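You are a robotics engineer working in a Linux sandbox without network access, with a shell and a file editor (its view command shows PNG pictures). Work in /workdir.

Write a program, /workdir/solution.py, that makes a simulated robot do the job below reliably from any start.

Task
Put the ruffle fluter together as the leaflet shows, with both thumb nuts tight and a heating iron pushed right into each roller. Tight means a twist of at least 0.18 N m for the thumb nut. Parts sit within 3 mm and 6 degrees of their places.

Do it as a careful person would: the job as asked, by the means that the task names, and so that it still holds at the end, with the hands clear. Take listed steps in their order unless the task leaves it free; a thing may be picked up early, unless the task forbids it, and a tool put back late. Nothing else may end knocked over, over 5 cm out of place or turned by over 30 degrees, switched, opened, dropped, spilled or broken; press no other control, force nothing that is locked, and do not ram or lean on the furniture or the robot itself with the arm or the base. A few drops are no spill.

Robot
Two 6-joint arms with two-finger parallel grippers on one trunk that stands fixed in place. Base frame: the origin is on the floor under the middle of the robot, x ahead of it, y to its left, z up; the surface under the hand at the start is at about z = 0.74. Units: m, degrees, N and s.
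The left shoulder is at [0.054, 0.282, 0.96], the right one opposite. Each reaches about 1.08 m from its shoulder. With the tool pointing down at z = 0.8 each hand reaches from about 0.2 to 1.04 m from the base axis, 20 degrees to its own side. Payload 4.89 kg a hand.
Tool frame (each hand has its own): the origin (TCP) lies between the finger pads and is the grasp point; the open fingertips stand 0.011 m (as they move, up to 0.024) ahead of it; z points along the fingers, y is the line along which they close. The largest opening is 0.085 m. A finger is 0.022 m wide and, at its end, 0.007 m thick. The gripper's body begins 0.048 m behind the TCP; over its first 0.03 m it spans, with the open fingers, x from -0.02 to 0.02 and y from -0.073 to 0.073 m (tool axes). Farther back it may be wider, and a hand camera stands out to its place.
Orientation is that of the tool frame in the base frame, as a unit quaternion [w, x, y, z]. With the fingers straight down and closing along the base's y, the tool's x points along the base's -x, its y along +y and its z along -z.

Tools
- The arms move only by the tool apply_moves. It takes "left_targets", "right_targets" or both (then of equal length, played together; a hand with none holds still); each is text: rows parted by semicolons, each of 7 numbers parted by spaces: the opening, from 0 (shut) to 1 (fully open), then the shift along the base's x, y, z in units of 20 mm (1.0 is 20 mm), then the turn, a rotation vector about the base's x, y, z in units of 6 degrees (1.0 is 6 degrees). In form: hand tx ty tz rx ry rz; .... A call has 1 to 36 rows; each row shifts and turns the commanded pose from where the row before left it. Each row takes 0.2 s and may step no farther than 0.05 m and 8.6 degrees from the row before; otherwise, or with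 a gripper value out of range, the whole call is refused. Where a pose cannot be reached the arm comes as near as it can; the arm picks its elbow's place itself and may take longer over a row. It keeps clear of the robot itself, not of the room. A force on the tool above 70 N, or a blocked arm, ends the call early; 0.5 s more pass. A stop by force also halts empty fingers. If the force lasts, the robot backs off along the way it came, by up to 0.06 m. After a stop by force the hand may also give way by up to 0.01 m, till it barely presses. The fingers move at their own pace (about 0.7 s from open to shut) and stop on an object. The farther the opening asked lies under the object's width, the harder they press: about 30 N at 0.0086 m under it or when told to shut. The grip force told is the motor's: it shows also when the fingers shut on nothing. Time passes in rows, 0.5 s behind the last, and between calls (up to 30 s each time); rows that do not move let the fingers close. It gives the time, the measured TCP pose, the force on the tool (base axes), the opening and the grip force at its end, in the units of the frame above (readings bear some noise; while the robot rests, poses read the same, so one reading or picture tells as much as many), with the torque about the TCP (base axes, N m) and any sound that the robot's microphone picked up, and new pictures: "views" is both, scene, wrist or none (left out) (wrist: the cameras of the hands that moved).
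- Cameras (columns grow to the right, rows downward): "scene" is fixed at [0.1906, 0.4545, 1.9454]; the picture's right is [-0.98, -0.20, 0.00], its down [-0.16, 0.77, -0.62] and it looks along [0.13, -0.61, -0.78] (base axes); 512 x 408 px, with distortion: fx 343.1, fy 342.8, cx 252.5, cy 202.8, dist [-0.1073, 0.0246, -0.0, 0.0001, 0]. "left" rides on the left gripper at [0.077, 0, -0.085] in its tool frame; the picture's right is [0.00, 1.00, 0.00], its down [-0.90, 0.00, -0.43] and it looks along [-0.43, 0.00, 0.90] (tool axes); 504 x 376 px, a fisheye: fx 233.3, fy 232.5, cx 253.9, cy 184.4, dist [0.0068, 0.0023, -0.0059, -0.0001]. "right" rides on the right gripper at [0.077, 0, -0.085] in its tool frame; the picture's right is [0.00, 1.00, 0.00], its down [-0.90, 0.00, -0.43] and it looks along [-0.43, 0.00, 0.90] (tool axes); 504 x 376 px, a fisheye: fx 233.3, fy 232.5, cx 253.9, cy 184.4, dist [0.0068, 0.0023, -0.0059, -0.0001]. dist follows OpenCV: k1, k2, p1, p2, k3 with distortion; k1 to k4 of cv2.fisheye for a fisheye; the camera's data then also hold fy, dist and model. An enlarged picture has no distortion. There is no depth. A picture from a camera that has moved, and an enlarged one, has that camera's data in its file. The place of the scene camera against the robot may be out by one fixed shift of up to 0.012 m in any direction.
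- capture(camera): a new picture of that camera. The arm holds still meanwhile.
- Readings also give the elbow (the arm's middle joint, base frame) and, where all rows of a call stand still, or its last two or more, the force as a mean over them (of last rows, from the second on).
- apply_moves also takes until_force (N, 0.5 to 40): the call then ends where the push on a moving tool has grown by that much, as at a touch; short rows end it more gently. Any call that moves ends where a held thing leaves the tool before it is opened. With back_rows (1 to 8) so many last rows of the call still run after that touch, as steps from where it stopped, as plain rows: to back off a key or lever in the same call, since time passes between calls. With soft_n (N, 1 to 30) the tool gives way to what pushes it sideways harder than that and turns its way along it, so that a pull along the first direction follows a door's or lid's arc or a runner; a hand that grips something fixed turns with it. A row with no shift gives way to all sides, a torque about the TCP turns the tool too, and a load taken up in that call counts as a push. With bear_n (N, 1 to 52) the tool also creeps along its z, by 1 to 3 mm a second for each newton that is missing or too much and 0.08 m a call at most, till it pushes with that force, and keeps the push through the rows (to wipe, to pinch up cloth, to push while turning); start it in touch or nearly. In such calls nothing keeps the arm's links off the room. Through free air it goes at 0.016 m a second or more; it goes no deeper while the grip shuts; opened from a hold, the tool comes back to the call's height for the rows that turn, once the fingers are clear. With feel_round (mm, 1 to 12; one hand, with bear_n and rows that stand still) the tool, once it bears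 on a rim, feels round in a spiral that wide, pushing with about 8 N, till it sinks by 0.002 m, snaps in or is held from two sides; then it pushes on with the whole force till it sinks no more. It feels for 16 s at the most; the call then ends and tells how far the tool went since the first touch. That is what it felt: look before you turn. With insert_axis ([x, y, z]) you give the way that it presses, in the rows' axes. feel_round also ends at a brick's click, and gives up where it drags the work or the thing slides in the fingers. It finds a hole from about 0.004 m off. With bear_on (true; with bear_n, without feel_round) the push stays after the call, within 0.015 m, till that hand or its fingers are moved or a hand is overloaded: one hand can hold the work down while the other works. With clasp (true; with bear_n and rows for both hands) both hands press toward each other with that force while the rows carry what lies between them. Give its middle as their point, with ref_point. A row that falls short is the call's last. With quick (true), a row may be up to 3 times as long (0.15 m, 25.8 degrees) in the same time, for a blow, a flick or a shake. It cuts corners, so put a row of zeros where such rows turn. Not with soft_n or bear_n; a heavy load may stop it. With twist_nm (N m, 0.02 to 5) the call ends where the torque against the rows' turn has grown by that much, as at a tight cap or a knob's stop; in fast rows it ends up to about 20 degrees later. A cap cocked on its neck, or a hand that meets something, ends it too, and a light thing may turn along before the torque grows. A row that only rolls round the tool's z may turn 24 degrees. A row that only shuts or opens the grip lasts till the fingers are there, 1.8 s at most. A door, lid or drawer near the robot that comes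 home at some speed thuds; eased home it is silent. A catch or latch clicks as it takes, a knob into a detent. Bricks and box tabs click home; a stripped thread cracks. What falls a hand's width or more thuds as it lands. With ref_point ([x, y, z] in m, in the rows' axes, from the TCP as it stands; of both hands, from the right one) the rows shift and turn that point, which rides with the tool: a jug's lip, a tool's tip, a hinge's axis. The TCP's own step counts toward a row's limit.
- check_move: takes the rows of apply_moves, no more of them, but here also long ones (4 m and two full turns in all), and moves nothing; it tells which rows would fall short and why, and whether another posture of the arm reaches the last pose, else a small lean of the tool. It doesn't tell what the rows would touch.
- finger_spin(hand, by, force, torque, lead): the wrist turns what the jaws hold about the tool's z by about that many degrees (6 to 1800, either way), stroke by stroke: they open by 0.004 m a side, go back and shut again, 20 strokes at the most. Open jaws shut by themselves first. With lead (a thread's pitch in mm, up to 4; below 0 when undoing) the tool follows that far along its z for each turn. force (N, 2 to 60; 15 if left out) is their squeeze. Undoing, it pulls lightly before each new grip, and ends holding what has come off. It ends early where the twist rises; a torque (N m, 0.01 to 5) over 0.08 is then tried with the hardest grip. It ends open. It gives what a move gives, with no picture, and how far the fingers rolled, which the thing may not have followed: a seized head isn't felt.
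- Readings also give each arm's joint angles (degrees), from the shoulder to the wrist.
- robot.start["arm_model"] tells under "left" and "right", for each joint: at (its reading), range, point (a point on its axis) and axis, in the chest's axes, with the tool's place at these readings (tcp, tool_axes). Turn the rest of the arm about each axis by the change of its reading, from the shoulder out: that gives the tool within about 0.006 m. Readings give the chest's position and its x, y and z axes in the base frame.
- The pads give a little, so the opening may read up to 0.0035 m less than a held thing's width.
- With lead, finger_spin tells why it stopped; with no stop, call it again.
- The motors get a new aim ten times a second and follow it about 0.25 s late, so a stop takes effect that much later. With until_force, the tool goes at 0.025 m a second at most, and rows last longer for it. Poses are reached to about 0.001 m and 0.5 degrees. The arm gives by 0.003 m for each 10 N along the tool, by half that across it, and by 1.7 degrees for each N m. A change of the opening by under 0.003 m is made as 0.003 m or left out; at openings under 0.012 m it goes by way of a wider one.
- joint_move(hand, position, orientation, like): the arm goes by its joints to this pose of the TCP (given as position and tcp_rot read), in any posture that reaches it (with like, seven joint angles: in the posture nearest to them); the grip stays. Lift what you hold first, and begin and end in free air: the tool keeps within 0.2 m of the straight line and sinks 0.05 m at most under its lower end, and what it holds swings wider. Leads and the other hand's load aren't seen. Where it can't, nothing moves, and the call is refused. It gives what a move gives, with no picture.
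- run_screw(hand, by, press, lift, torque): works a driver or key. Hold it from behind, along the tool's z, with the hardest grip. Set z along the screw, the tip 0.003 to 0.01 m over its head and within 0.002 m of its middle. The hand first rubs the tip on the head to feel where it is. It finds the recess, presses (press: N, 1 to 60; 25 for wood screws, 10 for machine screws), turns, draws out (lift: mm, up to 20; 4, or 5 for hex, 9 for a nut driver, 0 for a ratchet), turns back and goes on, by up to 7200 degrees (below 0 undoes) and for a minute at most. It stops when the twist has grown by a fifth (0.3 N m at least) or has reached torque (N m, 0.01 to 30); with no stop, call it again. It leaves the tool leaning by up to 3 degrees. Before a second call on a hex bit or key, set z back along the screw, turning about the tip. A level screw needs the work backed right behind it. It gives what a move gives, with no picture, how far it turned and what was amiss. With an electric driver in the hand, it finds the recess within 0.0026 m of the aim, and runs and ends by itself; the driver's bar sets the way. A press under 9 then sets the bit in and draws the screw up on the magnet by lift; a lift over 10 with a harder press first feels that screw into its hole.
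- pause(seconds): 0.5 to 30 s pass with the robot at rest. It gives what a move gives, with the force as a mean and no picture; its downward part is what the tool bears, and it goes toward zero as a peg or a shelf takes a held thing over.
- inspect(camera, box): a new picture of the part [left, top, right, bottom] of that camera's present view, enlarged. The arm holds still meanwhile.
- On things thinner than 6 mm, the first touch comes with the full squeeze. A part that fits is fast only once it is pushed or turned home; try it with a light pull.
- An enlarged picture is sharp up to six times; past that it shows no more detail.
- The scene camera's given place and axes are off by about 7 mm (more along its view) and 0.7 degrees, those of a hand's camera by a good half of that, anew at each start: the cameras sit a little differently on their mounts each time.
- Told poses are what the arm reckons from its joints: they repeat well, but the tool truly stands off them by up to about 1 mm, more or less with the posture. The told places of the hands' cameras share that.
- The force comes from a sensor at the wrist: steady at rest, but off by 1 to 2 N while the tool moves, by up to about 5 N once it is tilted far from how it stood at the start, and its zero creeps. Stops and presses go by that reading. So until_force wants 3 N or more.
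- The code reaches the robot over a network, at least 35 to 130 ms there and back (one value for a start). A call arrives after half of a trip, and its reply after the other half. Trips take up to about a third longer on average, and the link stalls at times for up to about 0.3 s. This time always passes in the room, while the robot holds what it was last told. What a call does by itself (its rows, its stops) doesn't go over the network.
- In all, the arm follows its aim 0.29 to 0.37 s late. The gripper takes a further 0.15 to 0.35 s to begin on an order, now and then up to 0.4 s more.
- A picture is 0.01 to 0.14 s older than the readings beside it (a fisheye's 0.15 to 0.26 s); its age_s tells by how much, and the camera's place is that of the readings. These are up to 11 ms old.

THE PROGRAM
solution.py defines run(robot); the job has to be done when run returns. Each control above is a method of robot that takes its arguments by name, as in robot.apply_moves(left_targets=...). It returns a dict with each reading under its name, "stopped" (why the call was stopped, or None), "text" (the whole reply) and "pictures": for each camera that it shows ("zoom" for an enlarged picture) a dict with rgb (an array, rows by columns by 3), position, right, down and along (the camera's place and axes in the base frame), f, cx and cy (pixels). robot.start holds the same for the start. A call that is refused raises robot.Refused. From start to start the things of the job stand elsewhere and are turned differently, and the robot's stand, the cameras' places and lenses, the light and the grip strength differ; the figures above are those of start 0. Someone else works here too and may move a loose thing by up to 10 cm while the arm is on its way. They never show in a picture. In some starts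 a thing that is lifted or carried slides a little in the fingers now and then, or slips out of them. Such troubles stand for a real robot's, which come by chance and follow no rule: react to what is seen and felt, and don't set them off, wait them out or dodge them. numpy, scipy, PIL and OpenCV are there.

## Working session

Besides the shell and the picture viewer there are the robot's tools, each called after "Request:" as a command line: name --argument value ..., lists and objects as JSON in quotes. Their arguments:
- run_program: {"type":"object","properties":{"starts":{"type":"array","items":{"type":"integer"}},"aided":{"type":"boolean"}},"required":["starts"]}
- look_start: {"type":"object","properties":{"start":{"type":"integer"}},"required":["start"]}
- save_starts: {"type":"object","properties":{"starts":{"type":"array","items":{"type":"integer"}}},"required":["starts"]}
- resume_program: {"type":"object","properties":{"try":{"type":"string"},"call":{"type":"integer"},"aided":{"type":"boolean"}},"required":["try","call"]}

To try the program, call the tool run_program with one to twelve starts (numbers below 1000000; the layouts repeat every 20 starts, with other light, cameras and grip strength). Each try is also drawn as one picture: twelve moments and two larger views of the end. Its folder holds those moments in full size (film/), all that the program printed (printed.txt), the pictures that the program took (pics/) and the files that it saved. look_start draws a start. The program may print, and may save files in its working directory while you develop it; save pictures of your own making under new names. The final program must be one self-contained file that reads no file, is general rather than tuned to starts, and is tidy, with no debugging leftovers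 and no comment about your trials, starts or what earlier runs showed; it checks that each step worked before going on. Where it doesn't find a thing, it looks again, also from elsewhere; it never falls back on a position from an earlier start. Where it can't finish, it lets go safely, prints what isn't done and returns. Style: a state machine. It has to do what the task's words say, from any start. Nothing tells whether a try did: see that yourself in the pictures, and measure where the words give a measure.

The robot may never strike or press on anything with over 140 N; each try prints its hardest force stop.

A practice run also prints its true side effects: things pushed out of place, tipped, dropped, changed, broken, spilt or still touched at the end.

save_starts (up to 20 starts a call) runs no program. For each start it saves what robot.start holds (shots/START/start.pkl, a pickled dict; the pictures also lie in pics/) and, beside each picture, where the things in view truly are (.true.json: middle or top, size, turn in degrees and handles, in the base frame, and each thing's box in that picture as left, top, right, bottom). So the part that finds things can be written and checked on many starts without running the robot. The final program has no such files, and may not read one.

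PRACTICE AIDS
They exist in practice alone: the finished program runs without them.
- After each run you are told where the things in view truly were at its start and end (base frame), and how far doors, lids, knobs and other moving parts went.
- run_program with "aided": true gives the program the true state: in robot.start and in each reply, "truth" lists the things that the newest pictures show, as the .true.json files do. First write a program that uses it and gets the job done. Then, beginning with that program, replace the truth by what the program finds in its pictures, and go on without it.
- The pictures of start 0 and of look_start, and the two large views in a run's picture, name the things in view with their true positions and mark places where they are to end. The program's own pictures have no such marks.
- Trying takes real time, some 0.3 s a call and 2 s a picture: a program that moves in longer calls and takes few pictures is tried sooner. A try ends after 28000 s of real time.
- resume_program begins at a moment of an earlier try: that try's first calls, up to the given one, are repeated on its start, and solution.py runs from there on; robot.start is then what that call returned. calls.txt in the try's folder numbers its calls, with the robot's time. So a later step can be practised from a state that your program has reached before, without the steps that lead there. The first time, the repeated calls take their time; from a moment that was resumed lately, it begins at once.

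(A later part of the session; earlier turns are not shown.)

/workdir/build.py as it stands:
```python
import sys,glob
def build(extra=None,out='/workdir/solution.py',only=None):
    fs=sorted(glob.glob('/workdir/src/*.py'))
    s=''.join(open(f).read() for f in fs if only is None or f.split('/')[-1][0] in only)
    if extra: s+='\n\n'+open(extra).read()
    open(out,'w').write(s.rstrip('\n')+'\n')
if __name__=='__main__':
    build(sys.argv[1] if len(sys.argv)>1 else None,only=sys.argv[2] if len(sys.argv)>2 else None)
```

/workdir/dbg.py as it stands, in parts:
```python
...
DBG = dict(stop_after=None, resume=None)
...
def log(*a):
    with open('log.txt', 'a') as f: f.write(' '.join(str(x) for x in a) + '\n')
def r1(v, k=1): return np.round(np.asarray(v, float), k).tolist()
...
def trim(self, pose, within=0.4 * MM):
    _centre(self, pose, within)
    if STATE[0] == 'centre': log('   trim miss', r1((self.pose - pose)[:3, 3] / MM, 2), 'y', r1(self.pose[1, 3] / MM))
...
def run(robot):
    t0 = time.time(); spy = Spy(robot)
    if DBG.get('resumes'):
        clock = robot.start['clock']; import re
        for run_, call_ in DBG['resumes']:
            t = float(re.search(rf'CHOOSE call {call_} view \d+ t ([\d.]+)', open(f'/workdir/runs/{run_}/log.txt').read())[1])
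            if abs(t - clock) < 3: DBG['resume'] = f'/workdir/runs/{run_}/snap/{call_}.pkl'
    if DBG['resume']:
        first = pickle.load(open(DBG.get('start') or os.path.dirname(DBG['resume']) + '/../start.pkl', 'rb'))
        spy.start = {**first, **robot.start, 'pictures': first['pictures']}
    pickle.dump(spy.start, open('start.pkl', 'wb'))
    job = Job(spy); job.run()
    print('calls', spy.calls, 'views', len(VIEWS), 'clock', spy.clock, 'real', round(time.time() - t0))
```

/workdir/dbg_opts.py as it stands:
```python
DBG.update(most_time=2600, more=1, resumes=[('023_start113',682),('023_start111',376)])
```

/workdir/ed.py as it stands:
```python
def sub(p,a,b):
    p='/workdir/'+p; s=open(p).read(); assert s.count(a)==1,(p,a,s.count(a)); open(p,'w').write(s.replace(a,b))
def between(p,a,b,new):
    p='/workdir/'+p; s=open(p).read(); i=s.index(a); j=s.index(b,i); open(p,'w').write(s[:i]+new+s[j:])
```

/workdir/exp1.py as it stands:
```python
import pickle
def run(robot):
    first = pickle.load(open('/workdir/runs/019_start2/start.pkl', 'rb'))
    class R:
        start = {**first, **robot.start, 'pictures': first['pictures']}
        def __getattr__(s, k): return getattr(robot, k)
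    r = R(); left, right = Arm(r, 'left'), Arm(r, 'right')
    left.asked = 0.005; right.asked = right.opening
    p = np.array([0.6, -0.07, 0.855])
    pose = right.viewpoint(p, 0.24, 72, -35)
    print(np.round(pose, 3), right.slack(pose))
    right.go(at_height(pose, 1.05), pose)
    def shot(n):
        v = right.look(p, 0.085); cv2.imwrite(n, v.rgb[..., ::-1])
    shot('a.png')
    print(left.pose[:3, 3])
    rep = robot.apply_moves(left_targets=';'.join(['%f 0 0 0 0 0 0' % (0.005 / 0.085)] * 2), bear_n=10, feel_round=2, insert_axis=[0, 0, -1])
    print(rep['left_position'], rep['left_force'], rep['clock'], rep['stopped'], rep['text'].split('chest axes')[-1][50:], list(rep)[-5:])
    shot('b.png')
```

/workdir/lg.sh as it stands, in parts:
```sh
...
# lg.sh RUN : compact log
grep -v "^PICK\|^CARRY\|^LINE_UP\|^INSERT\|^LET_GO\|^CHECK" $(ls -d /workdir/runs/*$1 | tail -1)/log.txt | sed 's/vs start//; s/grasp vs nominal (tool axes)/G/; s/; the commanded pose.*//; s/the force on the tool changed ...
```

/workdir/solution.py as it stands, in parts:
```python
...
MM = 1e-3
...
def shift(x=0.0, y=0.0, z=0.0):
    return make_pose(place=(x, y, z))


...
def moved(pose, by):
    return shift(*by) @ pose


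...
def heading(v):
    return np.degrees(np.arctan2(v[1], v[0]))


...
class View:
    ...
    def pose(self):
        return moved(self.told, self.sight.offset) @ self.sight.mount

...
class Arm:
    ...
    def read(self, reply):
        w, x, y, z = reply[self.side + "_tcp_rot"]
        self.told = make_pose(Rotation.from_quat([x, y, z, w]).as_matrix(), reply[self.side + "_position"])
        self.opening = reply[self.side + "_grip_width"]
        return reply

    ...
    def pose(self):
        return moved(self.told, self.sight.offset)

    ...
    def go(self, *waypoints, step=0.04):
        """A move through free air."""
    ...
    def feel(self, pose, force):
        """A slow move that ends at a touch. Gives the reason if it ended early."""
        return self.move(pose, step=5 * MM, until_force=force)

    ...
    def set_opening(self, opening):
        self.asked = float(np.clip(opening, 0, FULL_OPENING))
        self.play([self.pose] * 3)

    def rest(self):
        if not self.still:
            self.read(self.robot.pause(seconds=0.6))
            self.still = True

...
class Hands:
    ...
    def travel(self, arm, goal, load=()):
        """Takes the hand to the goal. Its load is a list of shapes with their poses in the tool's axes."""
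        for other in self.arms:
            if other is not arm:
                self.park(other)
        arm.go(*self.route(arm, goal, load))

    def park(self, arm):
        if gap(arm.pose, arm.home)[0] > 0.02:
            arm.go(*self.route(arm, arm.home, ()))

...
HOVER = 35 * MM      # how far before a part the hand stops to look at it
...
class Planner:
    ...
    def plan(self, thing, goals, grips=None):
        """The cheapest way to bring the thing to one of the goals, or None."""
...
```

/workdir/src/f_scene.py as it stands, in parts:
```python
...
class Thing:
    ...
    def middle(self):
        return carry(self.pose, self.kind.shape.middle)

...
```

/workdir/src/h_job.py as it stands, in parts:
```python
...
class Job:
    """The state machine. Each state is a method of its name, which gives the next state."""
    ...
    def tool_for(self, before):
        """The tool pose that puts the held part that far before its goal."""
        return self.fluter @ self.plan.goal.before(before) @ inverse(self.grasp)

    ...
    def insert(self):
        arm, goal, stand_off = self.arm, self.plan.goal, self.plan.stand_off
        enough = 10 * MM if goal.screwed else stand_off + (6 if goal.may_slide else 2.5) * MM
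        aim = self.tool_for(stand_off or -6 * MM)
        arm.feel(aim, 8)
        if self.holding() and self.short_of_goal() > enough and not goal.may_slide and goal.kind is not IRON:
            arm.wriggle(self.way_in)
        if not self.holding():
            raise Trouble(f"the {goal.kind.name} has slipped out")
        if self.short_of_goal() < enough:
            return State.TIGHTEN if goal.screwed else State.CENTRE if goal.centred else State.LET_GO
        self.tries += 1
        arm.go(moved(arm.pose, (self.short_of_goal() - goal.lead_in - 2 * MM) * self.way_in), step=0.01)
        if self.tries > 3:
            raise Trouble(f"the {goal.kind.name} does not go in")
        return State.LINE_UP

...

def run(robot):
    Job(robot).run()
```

```bash
cd /workdir && python3 - <<'E'
from ed import *
sub('src/h_job.py',"""        enough = 10 * MM if goal.screwed else stand_off + (6 if goal.may_slide else 2.5) * MM
        aim = self.tool_for(stand_off or -6 * MM)
        arm.feel(aim, 8)
""","""        enough = 10 * MM if goal.screwed else stand_off + (6 if goal.may_slide or self.tries else 2.5) * MM
        arm.feel(self.tool_for(stand_off or -6 * MM), 8)
""")
sub('dbg.py',"""    job = Job(spy); job.run()
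""","""    job = Job(spy); job.run()
    if DBG.get('nut_test') and not job.scene.undone: nut_test(job, spy)
""")
sub('dbg.py',"""def run(robot):
    t0""","""def nut_test(job, spy):
    sc = job.scene
    for step in [s for s in sc.steps if s.screwed]:
        thing = sc.fitted[step]; plan = job.planner.plan(thing, [step]); arm = plan.arm
        tool = thing.pose @ plan.grip.tool; arm.asked = plan.opening
        job.hands.travel(arm, tool @ shift(z=-HOVER)); arm.feel(tool, 6); arm.trim(tool); arm.set_opening(0); arm.rest()
        a0 = heading(arm.pose[:3, 0]); t0 = spy.last[arm.side + '_ft_torque'][2]; out = []
        for k in range(8):
            arm.read(spy.apply_moves(**{arm.side + '_targets': '0 0 0 0 0 0 -0.15;0 0 0 0 0 0 0;0 0 0 0 0 0 0'}))
            tq = spy.last[arm.side + '_ft_torque'][2] - t0
            out.append((round((heading(arm.pose[:3, 0]) - a0 + 180) % 360 - 180, 1), round(tq, 3)))
            if abs(tq) > 0.24: break
        print('nut test', step.name, out); log('NUTTEST', step.name, out)
        arm.set_opening(plan.opening); arm.go(moved(arm.pose, 0.04 * Z), step=0.015)
    for arm in job.hands.arms: job.hands.park(arm)
def run(robot):
    t0""")
E
echo "DBG.update(most_time=5000, nut_test=True)" > dbg_opts.py; python3 build.py dbg.py; python3 -c "import ast;ast.parse(open('solution.py').read())"; ls runs | tail -12
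```

```text
023_start110
023_start111
023_start113
023_start114
023_start115
023_start117
023_start118
023_start119
024_start117
025_start113
026_start113
027_start111
```

Request:
run_program --starts '[44,50,54,57,45,48,49,41]'

```text
start 44: the program ran to its end; ended at 1547 s after 668 calls; force stops 0; side effects: none; picture: runs/028_start44/film.png
truly, at the start (base frame, m): half bearing middle [0.567, 0.247, 0.748], turned -143.0 degrees; half bearing middle [0.687, 0.236, 0.748], turned -67.0 degrees; double bearing middle [0.694, 0.375, 0.755], turned -13.0 degrees; rubber buffer middle [0.573, 0.365, 0.747], turned 10.0 degrees; half bearing middle [0.654, 0.088, 0.748], turned -27.0 degrees; half bearing middle [0.697, 0.158, 0.748], turned -71.0 degrees; double bearing middle [0.882, 0.362, 0.755], turned -86.0 degrees; rubber buffer middle [0.782, 0.193, 0.747], turned 139.0 degrees; crank roller middle [0.688, -0.122, 0.758], turned -88.0 degrees; plain roller middle [0.842, -0.233, 0.784], turned -94.0 degrees; heating iron middle [0.896, -0.222, 0.774], turned -94.0 degrees; heating iron middle [0.94, -0.225, 0.774], turned -94.0 degrees; fluter yoke middle [0.886, 0.106, 0.753], turned -140.0 degrees; feed block middle [0.808, 0.325, 0.767], turned 153.0 degrees; thumb nut middle [0.799, -0.073, 0.748], turned 64.0 degrees; thumb nut middle [0.751, -0.121, 0.748], turned -5.0 degrees
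truly, at the end (base frame, m): half bearing middle [0.75, 0.088, 0.782], turned -90.0 degrees; half bearing middle [0.75, 0.088, 0.828], turned -90.0 degrees; double bearing middle [0.75, 0.088, 0.805], turned -90.0 degrees; rubber buffer middle [0.75, -0.028, 0.843], turned 90.0 degrees; half bearing middle [0.75, -0.028, 0.782], turned -90.0 degrees; half bearing middle [0.75, -0.028, 0.828], turned -90.0 degrees; double bearing middle [0.75, -0.028, 0.805], turned -90.0 degrees; rubber buffer middle [0.75, 0.088, 0.843], turned 90.0 degrees; crank roller middle [0.749, 0.01, 0.779], turned -90.0 degrees; plain roller middle [0.75, 0.029, 0.819], turned -90.0 degrees; heating iron middle [0.75, 0.065, 0.789], turned -90.0 degrees; heating iron middle [0.75, 0.064, 0.819], turned -90.0 degrees; fluter yoke middle [0.751, 0.031, 0.863], turned 90.0 degrees; feed block middle [0.705, 0.03, 0.779], turned -90.0 degrees; thumb nut middle [0.769, -0.028, 0.864], turned 29.0 degrees; thumb nut middle [0.769, 0.088, 0.864], turned -176.0 degrees
PICK: the right hand was stopped: stopped in row 3 (right hand): the held thing left the tool; the commanded pose is now the measured one
CARRY: the left hand was stopped: stopped in row 15 (left hand): the held thing left the tool; the commanded pose is now the measured one
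The fluter is put together.
nut test left thumb nut [(np.float64(-0.5), 0.06), (np.float64(-1.5), 0.08), (np.float64(-2.2), 0.07), (np.float64(-3.3), 0.07), (np.float64(-4.1), 0.04), (np.float64(-5.0), 0.08), (np.float64(-5.9), 0.06), (np.float64(-6.8), 0.08)]
nut test right thumb nut [(np.float64(-0.2), 0.06), (np.float64(-1.2), 0.06), (np.float64(-2.0), 0.06), (np.float64(-2.9), 0.07), (np.float64(-3.9), 0.1), (np.float64(-4.9), 0.07), (np.float64(-5.7), 0.06), (np.float64(-6.5), 0.07)]
calls 668 views 131 clock 1546.7 real 2170

start 50: the program ran to its end; ended at 1332 s after 591 calls; force stops 0; side effects: none; picture: runs/028_start50/film.png
truly, at the start (base frame, m): half bearing middle [0.783, 0.088, 0.748], turned -169.0 degrees; half bearing middle [0.478, 0.179, 0.748], turned -111.0 degrees; double bearing middle [0.413, 0.285, 0.755], turned -51.0 degrees; rubber buffer middle [0.759, 0.388, 0.747], turned 12.0 degrees; half bearing middle [0.517, 0.119, 0.748], turned 86.0 degrees; half bearing middle [0.465, 0.085, 0.748], turned -81.0 degrees; double bearing middle [0.844, 0.223, 0.755], turned -173.0 degrees; rubber buffer middle [0.495, 0.302, 0.747], turned 30.0 degrees; crank roller middle [0.668, -0.099, 0.755], turned 5.0 degrees; plain roller middle [0.643, -0.249, 0.784], turned -87.0 degrees; heating iron middle [0.695, -0.231, 0.774], turned -87.0 degrees; heating iron middle [0.74, -0.229, 0.774], turned -87.0 degrees; fluter yoke middle [0.691, 0.219, 0.753], turned -97.0 degrees; feed block middle [0.796, 0.151, 0.767], turned -165.0 degrees; thumb nut middle [0.728, 0.052, 0.748], turned -45.0 degrees; thumb nut middle [0.804, -0.039, 0.748], turned -19.0 degrees
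truly, at the end (base frame, m): half bearing middle [0.65, 0.088, 0.782], turned 89.0 degrees; half bearing middle [0.478, 0.179, 0.748], turned -111.0 degrees; double bearing middle [0.413, 0.285, 0.755], turned -51.0 degrees; rubber buffer middle [0.759, 0.388, 0.747], turned 12.0 degrees; half bearing middle [0.65, -0.028, 0.782], turned 90.0 degrees; half bearing middle [0.465, 0.085, 0.748], turned -81.0 degrees; double bearing middle [0.844, 0.223, 0.755], turned -173.0 degrees; rubber buffer middle [0.495, 0.302, 0.747], turned 30.0 degrees; crank roller middle [0.601, -0.01, 0.76], turned -152.0 degrees; plain roller middle [0.643, -0.249, 0.784], turned -87.0 degrees; heating iron middle [0.695, -0.231, 0.774], turned -87.0 degrees; heating iron middle [0.74, -0.229, 0.774], turned -87.0 degrees; fluter yoke middle [0.691, 0.219, 0.753], turned -97.0 degrees; feed block middle [0.796, 0.151, 0.767], turned -165.0 degrees; thumb nut middle [0.865, 0.017, 0.748], turned 36.0 degrees; thumb nut middle [0.804, -0.039, 0.748], turned -19.0 degrees
PICK: the half bearing is not where it was seen
PICK: the right hand was stopped: stopped in row 4 (right hand): the held thing left the tool; the commanded pose is now the measured one
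CARRY: the left hand was stopped: stopped in row 10 (left hand): the held thing left the tool; the commanded pose is now the measured one
PICK: the thumb nut is not where it was seen
CHOOSE: the crank roller cannot be taken where it lies
CHOOSE: the crank roller cannot be taken where it lies
CHOOSE: the crank roller cannot be taken where it lies
CHOOSE: the crank roller cannot be taken where it lies
Not done: crank roller, left double bearing, right double bearing, plain roller, left upper half bearing, right upper half bearing, left rubber buffer, right rubber buffer, yoke, left thumb nut, right thumb nut, feed block, lower heating iron, upper heating iron
calls 591 views 168 clock 1332.4 real 1929

start 54: the program ran to its end; ended at 1450 s after 647 calls; force stops 0; side effects: none; picture: runs/028_start54/film.png
truly, at the start (base frame, m): half bearing middle [0.928, 0.236, 0.748], turned -95.0 degrees; half bearing middle [0.691, 0.194, 0.748], turned -79.0 degrees; double bearing middle [0.864, -0.012, 0.755], turned -44.0 degrees; rubber buffer middle [0.486, 0.136, 0.747], turned 18.0 degrees; half bearing middle [0.7, 0.124, 0.748], turned -93.0 degrees; half bearing middle [0.696, 0.039, 0.748], turned -61.0 degrees; double bearing middle [0.763, 0.065, 0.755], turned -97.0 degrees; rubber buffer middle [0.851, -0.175, 0.747], turned -34.0 degrees; crank roller middle [0.628, -0.302, 0.755], turned -137.0 degrees; plain roller middle [0.828, -0.303, 0.784], turned -93.0 degrees; heating iron middle [0.882, -0.291, 0.774], turned -93.0 degrees; heating iron middle [0.927, -0.294, 0.774], turned -93.0 degrees; fluter yoke middle [0.889, 0.129, 0.753], turned -177.0 degrees; feed block middle [0.824, 0.249, 0.767], turned -142.0 degrees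; thumb nut middle [0.943, -0.125, 0.748], turned 10.0 degrees; thumb nut middle [0.874, -0.106, 0.748], turned -71.0 degrees
truly, at the end (base frame, m): half bearing middle [0.75, -0.127, 0.782], turned -90.0 degrees; half bearing middle [0.75, -0.011, 0.828], turned -90.0 degrees; double bearing middle [0.75, -0.011, 0.805], turned -90.0 degrees; rubber buffer middle [0.75, -0.012, 0.843], turned 90.0 degrees; half bearing middle [0.75, -0.011, 0.782], turned -90.0 degrees; half bearing middle [0.75, -0.128, 0.828], turned -89.0 degrees; double bearing middle [0.75, -0.128, 0.805], turned -90.0 degrees; rubber buffer middle [0.75, -0.128, 0.843], turned 90.0 degrees; crank roller middle [0.75, -0.09, 0.779], turned -90.0 degrees; plain roller middle [0.75, -0.071, 0.819], turned 90.0 degrees; heating iron middle [0.75, -0.035, 0.789], turned -90.0 degrees; heating iron middle [0.75, -0.035, 0.819], turned -90.0 degrees; fluter yoke middle [0.75, -0.069, 0.863], turned 90.0 degrees; feed block middle [0.705, -0.07, 0.779], turned -90.0 degrees; thumb nut middle [0.769, -0.128, 0.864], turned -131.0 degrees; thumb nut middle [0.769, -0.012, 0.864], turned -174.0 degrees
The fluter is put together.
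nut test left thumb nut [(np.float64(-1.1), 0.05), (np.float64(-1.8), 0.06), (np.float64(-2.7), 0.05), (np.float64(-3.6), 0.06), (np.float64(-4.4), 0.05), (np.float64(-5.3), 0.07), (np.float64(-6.2), 0.06), (np.float64(-7.1), 0.06)]
nut test right thumb nut [(np.float64(-1.0), 0.02), (np.float64(-2.0), 0.04), (np.float64(-2.7), 0.1), (np.float64(-3.6), 0.12), (np.float64(-4.2), 0.12), (np.float64(-5.1), 0.12), (np.float64(-5.9), 0.13), (np.float64(-6.9), 0.12)]
calls 647 views 122 clock 1449.8 real 2050

start 57: the program ran to its end; ended at 1658 s after 748 calls; force stops 0; side effects: none; picture: runs/028_start57/film.png
truly, at the start (base frame, m): half bearing middle [0.649, 0.346, 0.748], turned -16.0 degrees; half bearing middle [0.635, 0.133, 0.748], turned -90.0 degrees; double bearing middle [0.53, 0.065, 0.755], turned 73.0 degrees; rubber buffer middle [0.418, 0.287, 0.747], turned -133.0 degrees; half bearing middle [0.761, 0.067, 0.748], turned -161.0 degrees; half bearing middle [0.654, 0.187, 0.748], turned -67.0 degrees; double bearing middle [0.603, 0.322, 0.755], turned -159.0 degrees; rubber buffer middle [0.651, 0.407, 0.747], turned -62.0 degrees; crank roller middle [0.624, -0.086, 0.761], turned 68.0 degrees; plain roller middle [0.792, -0.207, 0.784], turned -107.0 degrees; heating iron middle [0.847, -0.209, 0.774], turned -107.0 degrees; heating iron middle [0.89, -0.222, 0.774], turned -107.0 degrees; fluter yoke middle [0.77, 0.23, 0.753], turned 115.0 degrees; feed block middle [0.88, 0.195, 0.767], turned -100.0 degrees; thumb nut middle [0.847, -0.067, 0.748], turned 66.0 degrees; thumb nut middle [0.767, -0.06, 0.748], turned 5.0 degrees
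truly, at the end (base frame, m): half bearing middle [0.7, 0.088, 0.782], turned 90.0 degrees; half bearing middle [0.7, 0.088, 0.828], turned 90.0 degrees; double bearing middle [0.7, 0.088, 0.805], turned -90.0 degrees; rubber buffer middle [0.7, -0.028, 0.843], turned 90.0 degrees; half bearing middle [0.7, -0.028, 0.828], turned -90.0 degrees; half bearing middle [0.7, -0.028, 0.782], turned 90.0 degrees; double bearing middle [0.7, -0.028, 0.805], turned -90.0 degrees; rubber buffer middle [0.7, 0.088, 0.843], turned -90.0 degrees; crank roller middle [0.701, 0.009, 0.779], turned -90.0 degrees; plain roller middle [0.7, 0.029, 0.819], turned -90.0 degrees; heating iron middle [0.7, 0.064, 0.789], turned -90.0 degrees; heating iron middle [0.7, 0.064, 0.819], turned -90.0 degrees; fluter yoke middle [0.701, 0.031, 0.863], turned -90.0 degrees; feed block middle [0.655, 0.03, 0.779], turned -90.0 degrees; thumb nut middle [0.719, 0.088, 0.864], turned -120.0 degrees; thumb nut middle [0.719, -0.028, 0.864], turned -107.0 degrees
The fluter is put together.
nut test left thumb nut [(np.float64(-0.7), 0.09), (np.float64(-1.6), 0.12), (np.float64(-2.5), 0.11), (np.float64(-3.3), 0.1), (np.float64(-4.3), 0.08), (np.float64(-5.2), 0.08), (np.float64(-6.1), 0.09), (np.float64(-7.0), 0.11)]
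nut test right thumb nut [(np.float64(-0.4), 0.09), (np.float64(-1.3), 0.09), (np.float64(-2.4), 0.11), (np.float64(-3.2), 0.11), (np.float64(-4.2), 0.11), (np.float64(-5.1), 0.11), (np.float64(-5.9), 0.09), (np.float64(-6.9), 0.1)]
calls 748 views 138 clock 1658.3 real 2299

start 45: the program ran to its end; ended at 2099 s after 942 calls; force stops 0; side effects: none; picture: runs/028_start45/film.png
truly, at the start (base frame, m): half bearing middle [0.403, 0.314, 0.748], turned -15.0 degrees; half bearing middle [0.616, 0.113, 0.748], turned -109.0 degrees; double bearing middle [0.393, 0.109, 0.755], turned 73.0 degrees; rubber buffer middle [0.634, 0.281, 0.747], turned 153.0 degrees; half bearing middle [0.465, 0.193, 0.748], turned 141.0 degrees; half bearing middle [0.412, -0.033, 0.748], turned -124.0 degrees; double bearing middle [0.709, 0.268, 0.755], turned -109.0 degrees; rubber buffer middle [0.76, -0.059, 0.747], turned 61.0 degrees; crank roller middle [0.444, -0.249, 0.763], turned -58.0 degrees; plain roller middle [0.574, -0.318, 0.784], turned -90.0 degrees; heating iron middle [0.627, -0.302, 0.774], turned -90.0 degrees; heating iron middle [0.672, -0.302, 0.774], turned -90.0 degrees; fluter yoke middle [0.73, 0.149, 0.753], turned 23.0 degrees; feed block middle [0.703, 0.028, 0.767], turned -29.0 degrees; thumb nut middle [0.692, -0.131, 0.748], turned -20.0 degrees; thumb nut middle [0.612, -0.197, 0.748], turned 126.0 degrees
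truly, at the end (base frame, m): half bearing middle [0.6, -0.128, 0.782], turned -90.0 degrees; half bearing middle [0.6, -0.128, 0.828], turned 90.0 degrees; double bearing middle [0.6, -0.128, 0.805], turned 90.0 degrees; rubber buffer middle [0.6, -0.128, 0.843], turned -90.0 degrees; half bearing middle [0.6, -0.012, 0.782], turned -90.0 degrees; half bearing middle [0.6, -0.012, 0.828], turned 90.0 degrees; double bearing middle [0.6, -0.012, 0.805], turned -90.0 degrees; rubber buffer middle [0.6, -0.012, 0.843], turned 90.0 degrees; crank roller middle [0.599, -0.091, 0.779], turned -90.0 degrees; plain roller middle [0.6, -0.071, 0.819], turned 90.0 degrees; heating iron middle [0.6, -0.036, 0.819], turned -90.0 degrees; heating iron middle [0.6, -0.035, 0.789], turned -90.0 degrees; fluter yoke middle [0.6, -0.069, 0.863], turned 90.0 degrees; feed block middle [0.555, -0.07, 0.779], turned -90.0 degrees; thumb nut middle [0.619, -0.012, 0.864], turned 168.0 degrees; thumb nut middle [0.619, -0.128, 0.864], turned 115.0 degrees
CARRY: the left hand was stopped: stopped in row 5 (left hand): the held thing left the tool; the commanded pose is now the measured one
PICK: the half bearing is not where it was seen
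PICK: the left hand was stopped: stopped in row 3 (left hand): the held thing left the tool; the commanded pose is now the measured one
LINE_UP: the half bearing has slid too far in the fingers
CARRY: the left hand was stopped: stopped in row 4 (left hand): the held thing left the tool; the commanded pose is now the measured one
The fluter is put together.
nut test left thumb nut [(np.float64(-0.5), 0.09), (np.float64(-1.4), 0.11), (np.float64(-2.2), 0.09), (np.float64(-3.3), 0.09), (np.float64(-4.2), 0.09), (np.float64(-5.2), 0.07), (np.float64(-6.0), 0.04), (np.float64(-7.0), 0.05)]
nut test right thumb nut [(np.float64(-0.8), 0.07), (np.float64(-1.6), 0.05), (np.float64(-2.5), 0.05), (np.float64(-3.8), 0.06), (np.float64(-4.6), 0.03), (np.float64(-5.6), 0.02), (np.float64(-6.5), 0.01), (np.float64(-7.3), 0.02)]
calls 942 views 180 clock 2098.8 real 2819

start 48: the program ran to its end; ended at 1617 s after 705 calls; force stops 0; side effects: none; picture: runs/028_start48/film.png
truly, at the start (base frame, m): half bearing middle [0.727, 0.143, 0.748], turned 121.0 degrees; half bearing middle [0.645, 0.22, 0.748], turned -97.0 degrees; double bearing middle [0.578, 0.011, 0.755], turned 17.0 degrees; rubber buffer middle [0.999, 0.3, 0.747], turned -43.0 degrees; half bearing middle [0.698, 0.271, 0.748], turned 18.0 degrees; half bearing middle [0.546, 0.114, 0.748], turned -81.0 degrees; double bearing middle [0.723, 0.4, 0.755], turned 175.0 degrees; rubber buffer middle [0.832, 0.14, 0.747], turned -17.0 degrees; crank roller middle [0.602, -0.16, 0.755], turned 80.0 degrees; plain roller middle [0.842, -0.177, 0.784], turned -105.0 degrees; heating iron middle [0.897, -0.177, 0.774], turned -105.0 degrees; heating iron middle [0.941, -0.189, 0.774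], turned -105.0 degrees; fluter yoke middle [0.918, 0.19, 0.753], turned 78.0 degrees; feed block middle [0.842, 0.048, 0.767], turned 125.0 degrees; thumb nut middle [0.9, -0.031, 0.748], turned 4.0 degrees; thumb nut middle [0.825, -0.06, 0.748], turned 46.0 degrees
truly, at the end (base frame, m): half bearing middle [0.75, -0.028, 0.782], turned -90.0 degrees; half bearing middle [0.75, 0.088, 0.828], turned -90.0 degrees; double bearing middle [0.75, 0.088, 0.805], turned 90.0 degrees; rubber buffer middle [0.75, -0.028, 0.843], turned -90.0 degrees; half bearing middle [0.75, 0.088, 0.782], turned -90.0 degrees; half bearing middle [0.75, -0.028, 0.828], turned -90.0 degrees; double bearing middle [0.75, -0.028, 0.805], turned 90.0 degrees; rubber buffer middle [0.75, 0.088, 0.843], turned -90.0 degrees; crank roller middle [0.751, 0.009, 0.779], turned -90.0 degrees; plain roller middle [0.75, 0.029, 0.819], turned -90.0 degrees; heating iron middle [0.75, 0.064, 0.789], turned -90.0 degrees; heating iron middle [0.75, 0.064, 0.819], turned -90.0 degrees; fluter yoke middle [0.751, 0.031, 0.863], turned -90.0 degrees; feed block middle [0.705, 0.03, 0.779], turned 90.0 degrees; thumb nut middle [0.769, -0.028, 0.864], turned -60.0 degrees; thumb nut middle [0.769, 0.088, 0.864], turned 28.0 degrees
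PICK: the right hand was stopped: stopped in row 3 (right hand): the held thing left the tool; the commanded pose is now the measured one
PICK: the left hand was stopped: stopped in row 4 (left hand): the held thing left the tool; the commanded pose is now the measured one
The fluter is put together.
nut test left thumb nut [(np.float64(-0.7), 0.07), (np.float64(-1.7), 0.08), (np.float64(-2.5), 0.07), (np.float64(-3.3), 0.08), (np.float64(-4.3), 0.09), (np.float64(-5.5), 0.11), (np.float64(-6.3), 0.1), (np.float64(-7.2), 0.1)]
nut test right thumb nut [(np.float64(-0.8), 0.07), (np.float64(-1.7), 0.07), (np.float64(-2.6), 0.07), (np.float64(-3.4), 0.07), (np.float64(-4.5), 0.07), (np.float64(-5.3), 0.06), (np.float64(-6.2), 0.06), (np.float64(-7.1), 0.08)]
calls 705 views 132 clock 1616.9 real 2246

start 49: the program ran to its end; ended at 1869 s after 882 calls; force stops 0; side effects: none; picture: runs/028_start49/film.png
truly, at the start (base frame, m): half bearing middle [0.602, 0.05, 0.748], turned -64.0 degrees; half bearing middle [0.541, 0.173, 0.748], turned -73.0 degrees; double bearing middle [0.792, 0.086, 0.755], turned 50.0 degrees; rubber buffer middle [0.484, 0.399, 0.747], turned -90.0 degrees; half bearing middle [0.838, 0.355, 0.748], turned 44.0 degrees; half bearing middle [0.673, 0.154, 0.748], turned -120.0 degrees; double bearing middle [0.794, 0.406, 0.755], turned -45.0 degrees; rubber buffer middle [0.504, 0.045, 0.747], turned -5.0 degrees; crank roller middle [0.512, -0.132, 0.755], turned 169.0 degrees; plain roller middle [0.763, -0.206, 0.784], turned -68.0 degrees; heating iron middle [0.806, -0.172, 0.774], turned -68.0 degrees; heating iron middle [0.847, -0.155, 0.774], turned -68.0 degrees; fluter yoke middle [0.804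, 0.219, 0.753], turned 164.0 degrees; feed block middle [0.576, -0.023, 0.767], turned -76.0 degrees; thumb nut middle [0.866, 0.108, 0.748], turned -59.0 degrees; thumb nut middle [0.826, 0.005, 0.748], turned -149.0 degrees
truly, at the end (base frame, m): half bearing middle [0.7, 0.088, 0.782], turned -90.0 degrees; half bearing middle [0.7, -0.028, 0.782], turned 90.0 degrees; double bearing middle [0.7, -0.028, 0.805], turned 90.0 degrees; rubber buffer middle [0.484, 0.399, 0.747], turned -90.0 degrees; half bearing middle [0.7, 0.088, 0.835], turned -90.0 degrees; half bearing middle [0.673, 0.154, 0.748], turned -120.0 degrees; double bearing middle [0.7, 0.088, 0.805], turned -90.0 degrees; rubber buffer middle [0.504, 0.045, 0.747], turned -5.0 degrees; crank roller middle [0.7, 0.011, 0.779], turned -90.0 degrees; plain roller middle [0.7, 0.03, 0.82], turned -90.0 degrees; heating iron middle [0.806, -0.172, 0.774], turned -68.0 degrees; heating iron middle [0.847, -0.155, 0.774], turned -68.0 degrees; fluter yoke middle [0.804, 0.219, 0.753], turned 164.0 degrees; feed block middle [0.576, -0.023, 0.767], turned -76.0 degrees; thumb nut middle [0.866, 0.108, 0.748], turned -59.0 degrees; thumb nut middle [0.826, 0.005, 0.748], turned -149.0 degrees
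CHOOSE: the half bearing cannot be taken where it lies
CHOOSE: the half bearing cannot be taken where it lies
CHOOSE: the half bearing cannot be taken where it lies
CHOOSE: the half bearing cannot be taken where it lies
CHOOSE: the half bearing cannot be taken where it lies
CHOOSE: the half bearing cannot be taken where it lies
CHOOSE: the half bearing cannot be taken where it lies
CHOOSE: the half bearing cannot be taken where it lies
Not done: left upper half bearing, right upper half bearing, left rubber buffer, right rubber buffer, yoke, left thumb nut, right thumb nut, feed block, lower heating iron, upper heating iron
calls 882 views 252 clock 1869.1 real 2373

start 41: the program ran to its end; ended at 1453 s after 598 calls; force stops 0; side effects: none; picture: runs/028_start41/film.png
truly, at the start (base frame, m): half bearing middle [0.549, 0.324, 0.748], turned -46.0 degrees; half bearing middle [0.621, 0.164, 0.748], turned -74.0 degrees; double bearing middle [0.718, 0.256, 0.755], turned -120.0 degrees; rubber buffer middle [0.558, 0.2, 0.747], turned 11.0 degrees; half bearing middle [0.639, 0.238, 0.748], turned 69.0 degrees; half bearing middle [0.527, 0.1, 0.748], turned -89.0 degrees; double bearing middle [0.372, 0.203, 0.755], turned -69.0 degrees; rubber buffer middle [0.442, 0.387, 0.747], turned -113.0 degrees; crank roller middle [0.497, -0.057, 0.755], turned 84.0 degrees; plain roller middle [0.697, -0.254, 0.784], turned -87.0 degrees; heating iron middle [0.749, -0.237, 0.774], turned -87.0 degrees; heating iron middle [0.794, -0.235, 0.774], turned -87.0 degrees; fluter yoke middle [0.847, 0.336, 0.753], turned -169.0 degrees; feed block middle [0.766, 0.16, 0.767], turned -42.0 degrees; thumb nut middle [0.712, -0.014, 0.748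], turned -66.0 degrees; thumb nut middle [0.814, -0.095, 0.748], turned -162.0 degrees
truly, at the end (base frame, m): half bearing middle [0.65, -0.028, 0.782], turned -90.0 degrees; half bearing middle [0.65, -0.028, 0.828], turned -90.0 degrees; double bearing middle [0.65, -0.028, 0.805], turned -90.0 degrees; rubber buffer middle [0.65, -0.028, 0.843], turned 90.0 degrees; half bearing middle [0.65, 0.088, 0.782], turned 90.0 degrees; half bearing middle [0.65, 0.088, 0.828], turned -90.0 degrees; double bearing middle [0.65, 0.088, 0.805], turned 90.0 degrees; rubber buffer middle [0.65, 0.088, 0.843], turned 90.0 degrees; crank roller middle [0.65, 0.009, 0.779], turned -90.0 degrees; plain roller middle [0.65, 0.029, 0.819], turned -90.0 degrees; heating iron middle [0.65, 0.064, 0.819], turned -90.0 degrees; heating iron middle [0.65, 0.064, 0.789], turned -90.0 degrees; fluter yoke middle [0.651, 0.031, 0.863], turned 90.0 degrees; feed block middle [0.605, 0.03, 0.779], turned 90.0 degrees; thumb nut middle [0.669, -0.028, 0.864], turned -52.0 degrees; thumb nut middle [0.669, 0.088, 0.864], turned 38.0 degrees
The fluter is put together.
nut test left thumb nut [(np.float64(-0.8), 0.09), (np.float64(-1.9), 0.1), (np.float64(-2.7), 0.1), (np.float64(-3.6), 0.1), (np.float64(-4.4), 0.11), (np.float64(-5.3), 0.1), (np.float64(-6.2), 0.1), (np.float64(-7.1), 0.1)]
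nut test right thumb nut [(np.float64(-0.8), 0.03), (np.float64(-1.7), 0.04), (np.float64(-2.7), 0.05), (np.float64(-3.5), 0.07), (np.float64(-4.4), 0.05), (np.float64(-5.1), 0.06), (np.float64(-6.0), 0.05), (np.float64(-7.0), 0.05)]
calls 598 views 116 clock 1452.5 real 2052
```

```bash
cd /workdir; for s in 41 44 45 54; do grep -A4 "^TIGHTEN" runs/028_start$s/log.txt | grep -v "^LET\|^CHECK" | cut -c1-200; done; tail -5 runs/028_start41/log.txt | cut -c1-150; grep -n "finger_spin" runs/028_start41/calls.txt | head; sed -n '560,572p' runs/028_start41/calls.txt | cut -c1-200
```

```text
TIGHTEN call 421 view 91 t 802.6 
   at [-0.7, 0.0, 4.4] [0.3, 0.2, -0.3] force [-0.3, -0.2, 1.3]
   stop 425 right [0.6695, 0.0882, 0.8891] None (1110.0, 7)
   stop 426 right [0.6697, 0.0879, 0.8868] None (900.0, 6)
   stop 427 right [0.6698, 0.0878, 0.8864] the twist at the wrist rose to the torque asked for (203.0, 4)
--
TIGHTEN call 475 view 100 t 1062.8 
   at [0.2, 0.1, 6.1] [0.3, -0.4, 0.2] force [-1.3, 0.7, 1.9]
   stop 481 left [0.6695, -0.0282, 0.8929] None (1000.0, 7)
   stop 482 left [0.6684, -0.0281, 0.891] None (900.0, 6)
   stop 483 left [0.6686, -0.0277, 0.8908] the twist at the wrist rose to the torque asked for (301.0, 4)
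TIGHTEN call 457 view 97 t 816.2 
   at [1.4, 0.4, 4.3] [0.0, 0.1, 0.2] force [-0.1, -0.1, 1.6]
   stop 460 left [0.7693, 0.0881, 0.8908] None (990.0, 7)
   stop 461 left [0.7693, 0.0882, 0.8892] None (900.0, 6)
   stop 462 left [0.7693, 0.0879, 0.8878] it turns too hard, or the strokes slip, at about 0.22 N m (259.0, 4)
--
TIGHTEN call 485 view 102 t 1037.4 
   at [0.3, -0.1, 5.8] [0.0, -0.1, -0.1] force [-0.6, 0.3, 1.2]
   stop 491 right [0.7687, -0.0293, 0.891] None (1000.0, 7)
   stop 492 right [0.769, -0.0278, 0.8893] None (900.0, 6)
   stop 493 right [0.7688, -0.0281, 0.8886] the twist at the wrist rose to the torque asked for (303.0, 4)
TIGHTEN call 781 view 159 t 1476.9 
   at [0.0, 0.1, 6.2] [-0.1, -0.1, -0.1] force [0.2, -0.8, 0.1]
   stop 787 left [0.6199, -0.0126, 0.8947] None (1020.0, 7)
   stop 788 left [0.6199, -0.0124, 0.8926] None (900.0, 6)
   stop 789 left [0.6194, -0.0122, 0.8919] it turns too hard, or the strokes slip, at about 0.26 N m (258.0, 4)
--
TIGHTEN call 814 view 164 t 1701.9 
   at [0.2, 0.4, 7.1] [0.4, -0.1, -0.0] force [-0.2, -0.7, 0.9]
   stop 820 left [0.62, -0.1281, 0.8954] None (1040.0, 7)
   stop 821 left [0.619, -0.1279, 0.8931] None (900.0, 6)
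   stop 822 left [0.6194, -0.1278, 0.8929] it turns too hard, or the strokes slip, at about 0.25 N m (233.0, 4)
TIGHTEN call 450 view 95 t 783.6 
   at [0.4, 0.4, 6.1] [-0.3, -0.2, -0.3] force [-0.9, 0.0, -0.4]
   stop 456 right [0.7682, -0.011, 0.8909] None (1050.0, 7)
   stop 457 right [0.7685, -0.0113, 0.8878] None (900.0, 6)
   stop 458 right [0.768, -0.0109, 0.8879] the twist at the wrist rose to the torque asked for (250.0, 4)
--
TIGHTEN call 510 view 104 t 1030.2 
   at [0.0, -0.2, 6.1] [-0.2, -0.1, -0.1] force [-1.1, -0.8, 0.4]
   stop 513 right [0.7687, -0.1269, 0.8906] None (1020.0, 7)
   stop 514 right [0.7686, -0.1274, 0.8878] None (900.0, 6)
   stop 515 right [0.7688, -0.1271, 0.887] it turns too hard, or the strokes slip, at about 0.25 N m (284.0, 4)
CHOOSE call 563 view 116 t 1383.3 upper heating iron
CHOOSE call 563 view 116 t 1383.3 
FINISH call 563 view 116 t 1383.3 
NUTTEST left thumb nut [(np.float64(-0.8), 0.09), (np.float64(-1.9), 0.1), (np.float64(-2.7), 0.1), (np.float64(-3.6), 0.1), (np.float64(-4.4), 0.11),
NUTTEST right thumb nut [(np.float64(-0.8), 0.03), (np.float64(-1.7), 0.04), (np.float64(-2.7), 0.05), (np.float64(-3.5), 0.07), (np.float64(-4.4), 0.
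425:425 873.7 s finger_spin
426:426 939.8 s finger_spin
427:427 976.3 s finger_spin
481:481 1137.5 s finger_spin
482:482 1203.6 s finger_spin
483:483 1243.0 s finger_spin
560 1377.8 s apply_moves
561 1382.0 s apply_moves
562 1383.3 s pause
563 1383.4 s inspect
564 1388.4 s apply_moves
565 1396.1 s apply_moves
566 1398.3 s apply_moves
567 1399.4 s apply_moves
568 1401.2 s apply_moves
569 1402.4 s pause
570 1403.9 s apply_moves
571 1405.3 s apply_moves
572 1406.7 s apply_moves
```

```bash
cd /workdir && for s in 41 44 45 48 54 57; do echo == $s; grep "^TIGHTEN\|stop.*([0-9.]*, [0-9]*)" runs/028_start$s/log.txt | sed 's/\[.*, \(0\.[0-9]*\)\]/\1/' | cut -c1-120; done; grep -n "twist_nm" exp1.py lib0.py t*.py | head
```

```text
== 41
TIGHTEN call 421 view 91 t 802.6 
   stop 425 right 0.8891 None (1110.0, 7)
   stop 426 right 0.8868 None (900.0, 6)
   stop 427 right 0.8864 the twist at the wrist rose to the torque asked for (203.0, 4)
TIGHTEN call 475 view 100 t 1062.8 
   stop 481 left 0.8929 None (1000.0, 7)
   stop 482 left 0.891 None (900.0, 6)
   stop 483 left 0.8908 the twist at the wrist rose to the torque asked for (301.0, 4)
== 44
TIGHTEN call 457 view 97 t 816.2 
   stop 460 left 0.8908 None (990.0, 7)
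   stop 461 left 0.8892 None (900.0, 6)
   stop 462 left 0.8878 it turns too hard, or the strokes slip, at about 0.22 N m (259.0, 4)
   stop 463 left 0.8878 the twist at the wrist rose to the torque asked for (63.0, 2)
TIGHTEN call 485 view 102 t 1037.4 
   stop 491 right 0.891 None (1000.0, 7)
   stop 492 right 0.8893 None (900.0, 6)
   stop 493 right 0.8886 the twist at the wrist rose to the torque asked for (303.0, 4)
== 45
TIGHTEN call 781 view 159 t 1476.9 
   stop 787 left 0.8947 None (1020.0, 7)
   stop 788 left 0.8926 None (900.0, 6)
   stop 789 left 0.8919 it turns too hard, or the strokes slip, at about 0.26 N m (258.0, 4)
   stop 790 left 0.8919 the twist at the wrist rose to the torque asked for (14.0, 2)
TIGHTEN call 814 view 164 t 1701.9 
   stop 820 left 0.8954 None (1040.0, 7)
   stop 821 left 0.8931 None (900.0, 6)
   stop 822 left 0.8929 it turns too hard, or the strokes slip, at about 0.25 N m (233.0, 4)
   stop 823 left 0.8928 the twist at the wrist rose to the torque asked for (16.0, 2)
== 48
TIGHTEN call 480 view 103 t 877.0 
   stop 485 right 0.8884 None (1110.0, 7)
   stop 486 right 0.8855 None (900.0, 6)
   stop 487 right 0.8848 the twist at the wrist rose to the torque asked for (199.0, 4)
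TIGHTEN call 541 view 112 t 1135.5 
   stop 547 left 0.889 None (1000.0, 7)
   stop 548 left 0.8862 None (900.0, 6)
   stop 549 left 0.885 it turns too hard, or the strokes slip, at about 0.22 N m (320.0, 4)
   stop 550 left 0.8853 the twist at the wrist rose to the torque asked for (61.0, 2)
== 54
TIGHTEN call 450 view 95 t 783.6 
   stop 456 right 0.8909 None (1050.0, 7)
   stop 457 right 0.8878 None (900.0, 6)
   stop 458 right 0.8879 the twist at the wrist rose to the torque asked for (250.0, 4)
TIGHTEN call 510 view 104 t 1030.2 
   stop 513 right 0.8906 None (1020.0, 7)
   stop 514 right 0.8878 None (900.0, 6)
   stop 515 right 0.887 it turns too hard, or the strokes slip, at about 0.25 N m (284.0, 4)
   stop 516 right 0.8869 the twist at the wrist rose to the torque asked for (8.0, 2)
== 57
TIGHTEN call 578 view 116 t 1071.9 
   stop 584 right 0.8894 None (1050.0, 7)
   stop 585 right 0.8871 None (900.0, 6)
   stop 586 right 0.8858 the twist at the wrist rose to the torque asked for (251.0, 4)
TIGHTEN call 613 view 121 t 1278.7 
   stop 619 right 0.8887 None (1020.0, 7)
   stop 620 right 0.8853 None (900.0, 6)
   stop 621 right 0.8848 the twist at the wrist rose to the torque asked for (290.0, 4)
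```

```bash
cd /workdir && python3 - <<'E'
from ed import *
between('dbg.py',"def nut_test(job, spy):","def run(robot):","""def nut_test(job, spy):
    sc = job.scene
    def yaws():
        r = spy.capture(camera='scene'); return [(t['centre'], t.get('yaw')) for t in r.get('truth') or [] if 'nut' in t['name']]
    for step in [s for s in sc.steps if s.screwed]:
        thing = sc.fitted[step]; plan = job.planner.plan(thing, [step]); arm = plan.arm
        tool = thing.pose @ plan.grip.tool; arm.asked = plan.opening
        print(step.name, yaws())
        for sign, nm, deg in DBG['nut_test']:
            job.hands.travel(arm, tool @ shift(z=-HOVER)); arm.feel(tool, 6); arm.trim(tool); arm.set_opening(0); arm.rest()
            a0 = heading(arm.pose[:3, 0]); t0 = spy.last[arm.side + '_ft_torque'][2]
            r = arm.read(spy.apply_moves(**{arm.side + '_targets': ';'.join([f'0 0 0 0 0 0 {sign * deg / 6}'] * min(36, int(40 / deg)))}, twist_nm=nm))
            out = [sign, nm, deg, 'angle', r1((heading(arm.pose[:3, 0]) - a0 + 180) % 360 - 180), 't0', t0, 'tq', r[arm.side + '_ft_torque'][2], 'grip', r[arm.side + '_grasp_force'], (r['stopped'] or '')[:60]]
            arm.set_opening(plan.opening); arm.go(moved(arm.pose, 0.04 * Z), step=0.015); job.hands.park(arm)
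            print('  ', *out, yaws())
""")
E
grep -n "def run" dbg.py; echo "DBG.update(most_time=5000, nut_test=[(-1,0.15,1),(-1,0.2,1),(-1,0.2,3),(-1,0.3,3),(1,0.18,3)], resumes=[('028_start41',563)])" > dbg_opts.py; python3 build.py dbg.py; python3 -c "import ast;ast.parse(open('solution.py').read())"; cat ed.py
```

```text
151:def run(robot):
def sub(p,a,b):
    p='/workdir/'+p; s=open(p).read(); assert s.count(a)==1,(p,a,s.count(a)); open(p,'w').write(s.replace(a,b))
def between(p,a,b,new):
    p='/workdir/'+p; s=open(p).read(); i=s.index(a); j=s.index(b,i); open(p,'w').write(s[:i]+new+s[j:])
```

Request:
resume_program --try "028_start41" --call 563 --aided true

```text
start 41: the program ran to its end; ended at 1641 s after 132 calls; force stops 0; side effects: none; picture: runs/029_start41/film.png
truly, at the start (base frame, m): half bearing middle [0.549, 0.324, 0.748], turned -46.0 degrees; half bearing middle [0.621, 0.164, 0.748], turned -74.0 degrees; double bearing middle [0.718, 0.256, 0.755], turned -120.0 degrees; rubber buffer middle [0.558, 0.2, 0.747], turned 11.0 degrees; half bearing middle [0.639, 0.238, 0.748], turned 69.0 degrees; half bearing middle [0.527, 0.1, 0.748], turned -89.0 degrees; double bearing middle [0.372, 0.203, 0.755], turned -69.0 degrees; rubber buffer middle [0.442, 0.387, 0.747], turned -113.0 degrees; crank roller middle [0.497, -0.057, 0.755], turned 84.0 degrees; plain roller middle [0.697, -0.254, 0.784], turned -87.0 degrees; heating iron middle [0.749, -0.237, 0.774], turned -87.0 degrees; heating iron middle [0.794, -0.235, 0.774], turned -87.0 degrees; fluter yoke middle [0.847, 0.336, 0.753], turned -169.0 degrees; feed block middle [0.766, 0.16, 0.767], turned -42.0 degrees; thumb nut middle [0.712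, -0.014, 0.748], turned -66.0 degrees; thumb nut middle [0.814, -0.095, 0.748], turned -162.0 degrees
truly, at the end (base frame, m): half bearing middle [0.65, -0.028, 0.782], turned -90.0 degrees; half bearing middle [0.65, -0.028, 0.828], turned -90.0 degrees; double bearing middle [0.65, -0.028, 0.805], turned -90.0 degrees; rubber buffer middle [0.65, -0.028, 0.843], turned 90.0 degrees; half bearing middle [0.65, 0.088, 0.782], turned 90.0 degrees; half bearing middle [0.65, 0.088, 0.828], turned -90.0 degrees; double bearing middle [0.65, 0.088, 0.805], turned 90.0 degrees; rubber buffer middle [0.65, 0.088, 0.842], turned 90.0 degrees; crank roller middle [0.65, 0.009, 0.779], turned -90.0 degrees; plain roller middle [0.65, 0.029, 0.819], turned -90.0 degrees; heating iron middle [0.65, 0.064, 0.819], turned -90.0 degrees; heating iron middle [0.65, 0.064, 0.789], turned -90.0 degrees; fluter yoke middle [0.651, 0.031, 0.863], turned 90.0 degrees; feed block middle [0.605, 0.03, 0.779], turned 90.0 degrees; thumb nut middle [0.669, -0.028, 0.864], turned -53.0 degrees; thumb nut middle [0.669, 0.088, 0.864], turned 29.0 degrees
The fluter is put together.
left thumb nut [([0.669, -0.028, 0.864], -44.0), ([0.669, 0.088, 0.864], 43.0)]
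   -1 0.15 1 angle -1.0 t0 0.0 tq -0.14 grip 38.4 stopped in row 4 (right hand): the torque grew by the amount [([0.669, -0.028, 0.864], -44.0), ([0.669, 0.088, 0.864], 43.0)]
   -1 0.2 1 angle -18.5 t0 -0.01 tq -0.05 grip 39.0 stopped in row 20 (right hand): the torque grew by the amoun [([0.669, -0.028, 0.864], -44.0), ([0.669, 0.088, 0.864], 34.0)]
   -1 0.2 3 angle -1.0 t0 0.0 tq -0.16 grip 38.9 stopped in row 3 (right hand): the torque grew by the amount [([0.669, -0.028, 0.864], -43.0), ([0.669, 0.088, 0.864], 35.0)]
   -1 0.3 3 angle -29.5 t0 0.04 tq -0.22 grip 38.9 stopped in row 12 (right hand): the torque grew by the amoun [([0.669, -0.028, 0.864], -43.0), ([0.669, 0.088, 0.864], 26.0)]
   1 0.18 3 angle 8.9 t0 0.09 tq 0.21 grip 39.0 stopped in row 4 (right hand): the torque grew by the amount [([0.669, -0.028, 0.864], -42.0), ([0.669, 0.088, 0.864], 28.0)]
right thumb nut [([0.669, -0.028, 0.864], -42.0), ([0.669, 0.088, 0.864], 28.0)]
   -1 0.15 1 angle -0.9 t0 0.03 tq -0.11 grip 38.9 stopped in row 3 (right hand): the torque grew by the amount [([0.669, -0.028, 0.864], -42.0), ([0.669, 0.088, 0.864], 28.0)]
   -1 0.2 1 angle -5.1 t0 0.06 tq -0.06 grip 38.3 stopped in row 7 (right hand): the torque grew by the amount [([0.669, -0.028, 0.864], -47.0), ([0.669, 0.088, 0.864], 28.0)]
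   -1 0.2 3 angle -6.3 t0 0.06 tq -0.1 grip 38.3 stopped in row 3 (right hand): the torque grew by the amount [([0.669, -0.028, 0.864], -54.0), ([0.669, 0.088, 0.864], 28.0)]
   -1 0.3 3 angle -7.2 t0 -0.02 tq -0.13 grip 39.0 stopped in row 4 (right hand): the torque grew by the amount [([0.669, -0.028, 0.864], -58.0), ([0.669, 0.088, 0.864], 28.0)]
   1 0.18 3 angle 2.2 t0 -0.03 tq 0.02 grip 39.0 stopped in row 3 (right hand): the torque grew by the amount [([0.669, -0.028, 0.864], -53.0), ([0.669, 0.088, 0.864], 29.0)]
calls 132 views 0 clock 1641.0 real 368
```

```bash
cd /workdir && python3 - <<'E'
from ed import *
between('dbg.py',"def nut_test(job, spy):","def run(robot):","""def nut_test(job, spy):
    sc = job.scene
    for step in [s for s in sc.steps if s.screwed]:
        thing = sc.fitted[step]; plan = job.planner.plan(thing, [step]); arm = plan.arm
        def yaw(r): return [t.get('yaw') for t in r.get('truth') or [] if 'nut' in t['name'] and abs(t['centre'][1] - thing.middle[1]) < 0.02]
        tool = thing.pose @ plan.grip.tool; arm.asked = plan.opening
        job.hands.travel(arm, tool @ shift(z=-HOVER)); arm.feel(tool, 6); arm.trim(tool); arm.set_opening(0); arm.rest()
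        print(step.name, yaw(spy.capture(camera=arm.side)), 't0', spy.last[arm.side + '_ft_torque'][2])
        a0 = heading(arm.pose[:3, 0])
        for deg, n in ((6, 14), (-6, 22)):
            out = []
            for k in range(n):
                r = arm.read(spy.apply_moves(**{arm.side + '_targets': f'0 0 0 0 0 0 {deg / 6}'}, views='wrist'))
                out.append(f"{(heading(arm.pose[:3, 0]) - a0 + 180) % 360 - 180:.0f}:{yaw(r)}:{r[arm.side + '_ft_torque'][2]}")
            print('  ', ' '.join(out).replace('[', '').replace('.0]', ''))
        arm.set_opening(plan.opening); arm.go(moved(arm.pose, 0.04 * Z), step=0.015); job.hands.park(arm)
""")
E
python3 build.py dbg.py
```

```text
(no output)
```

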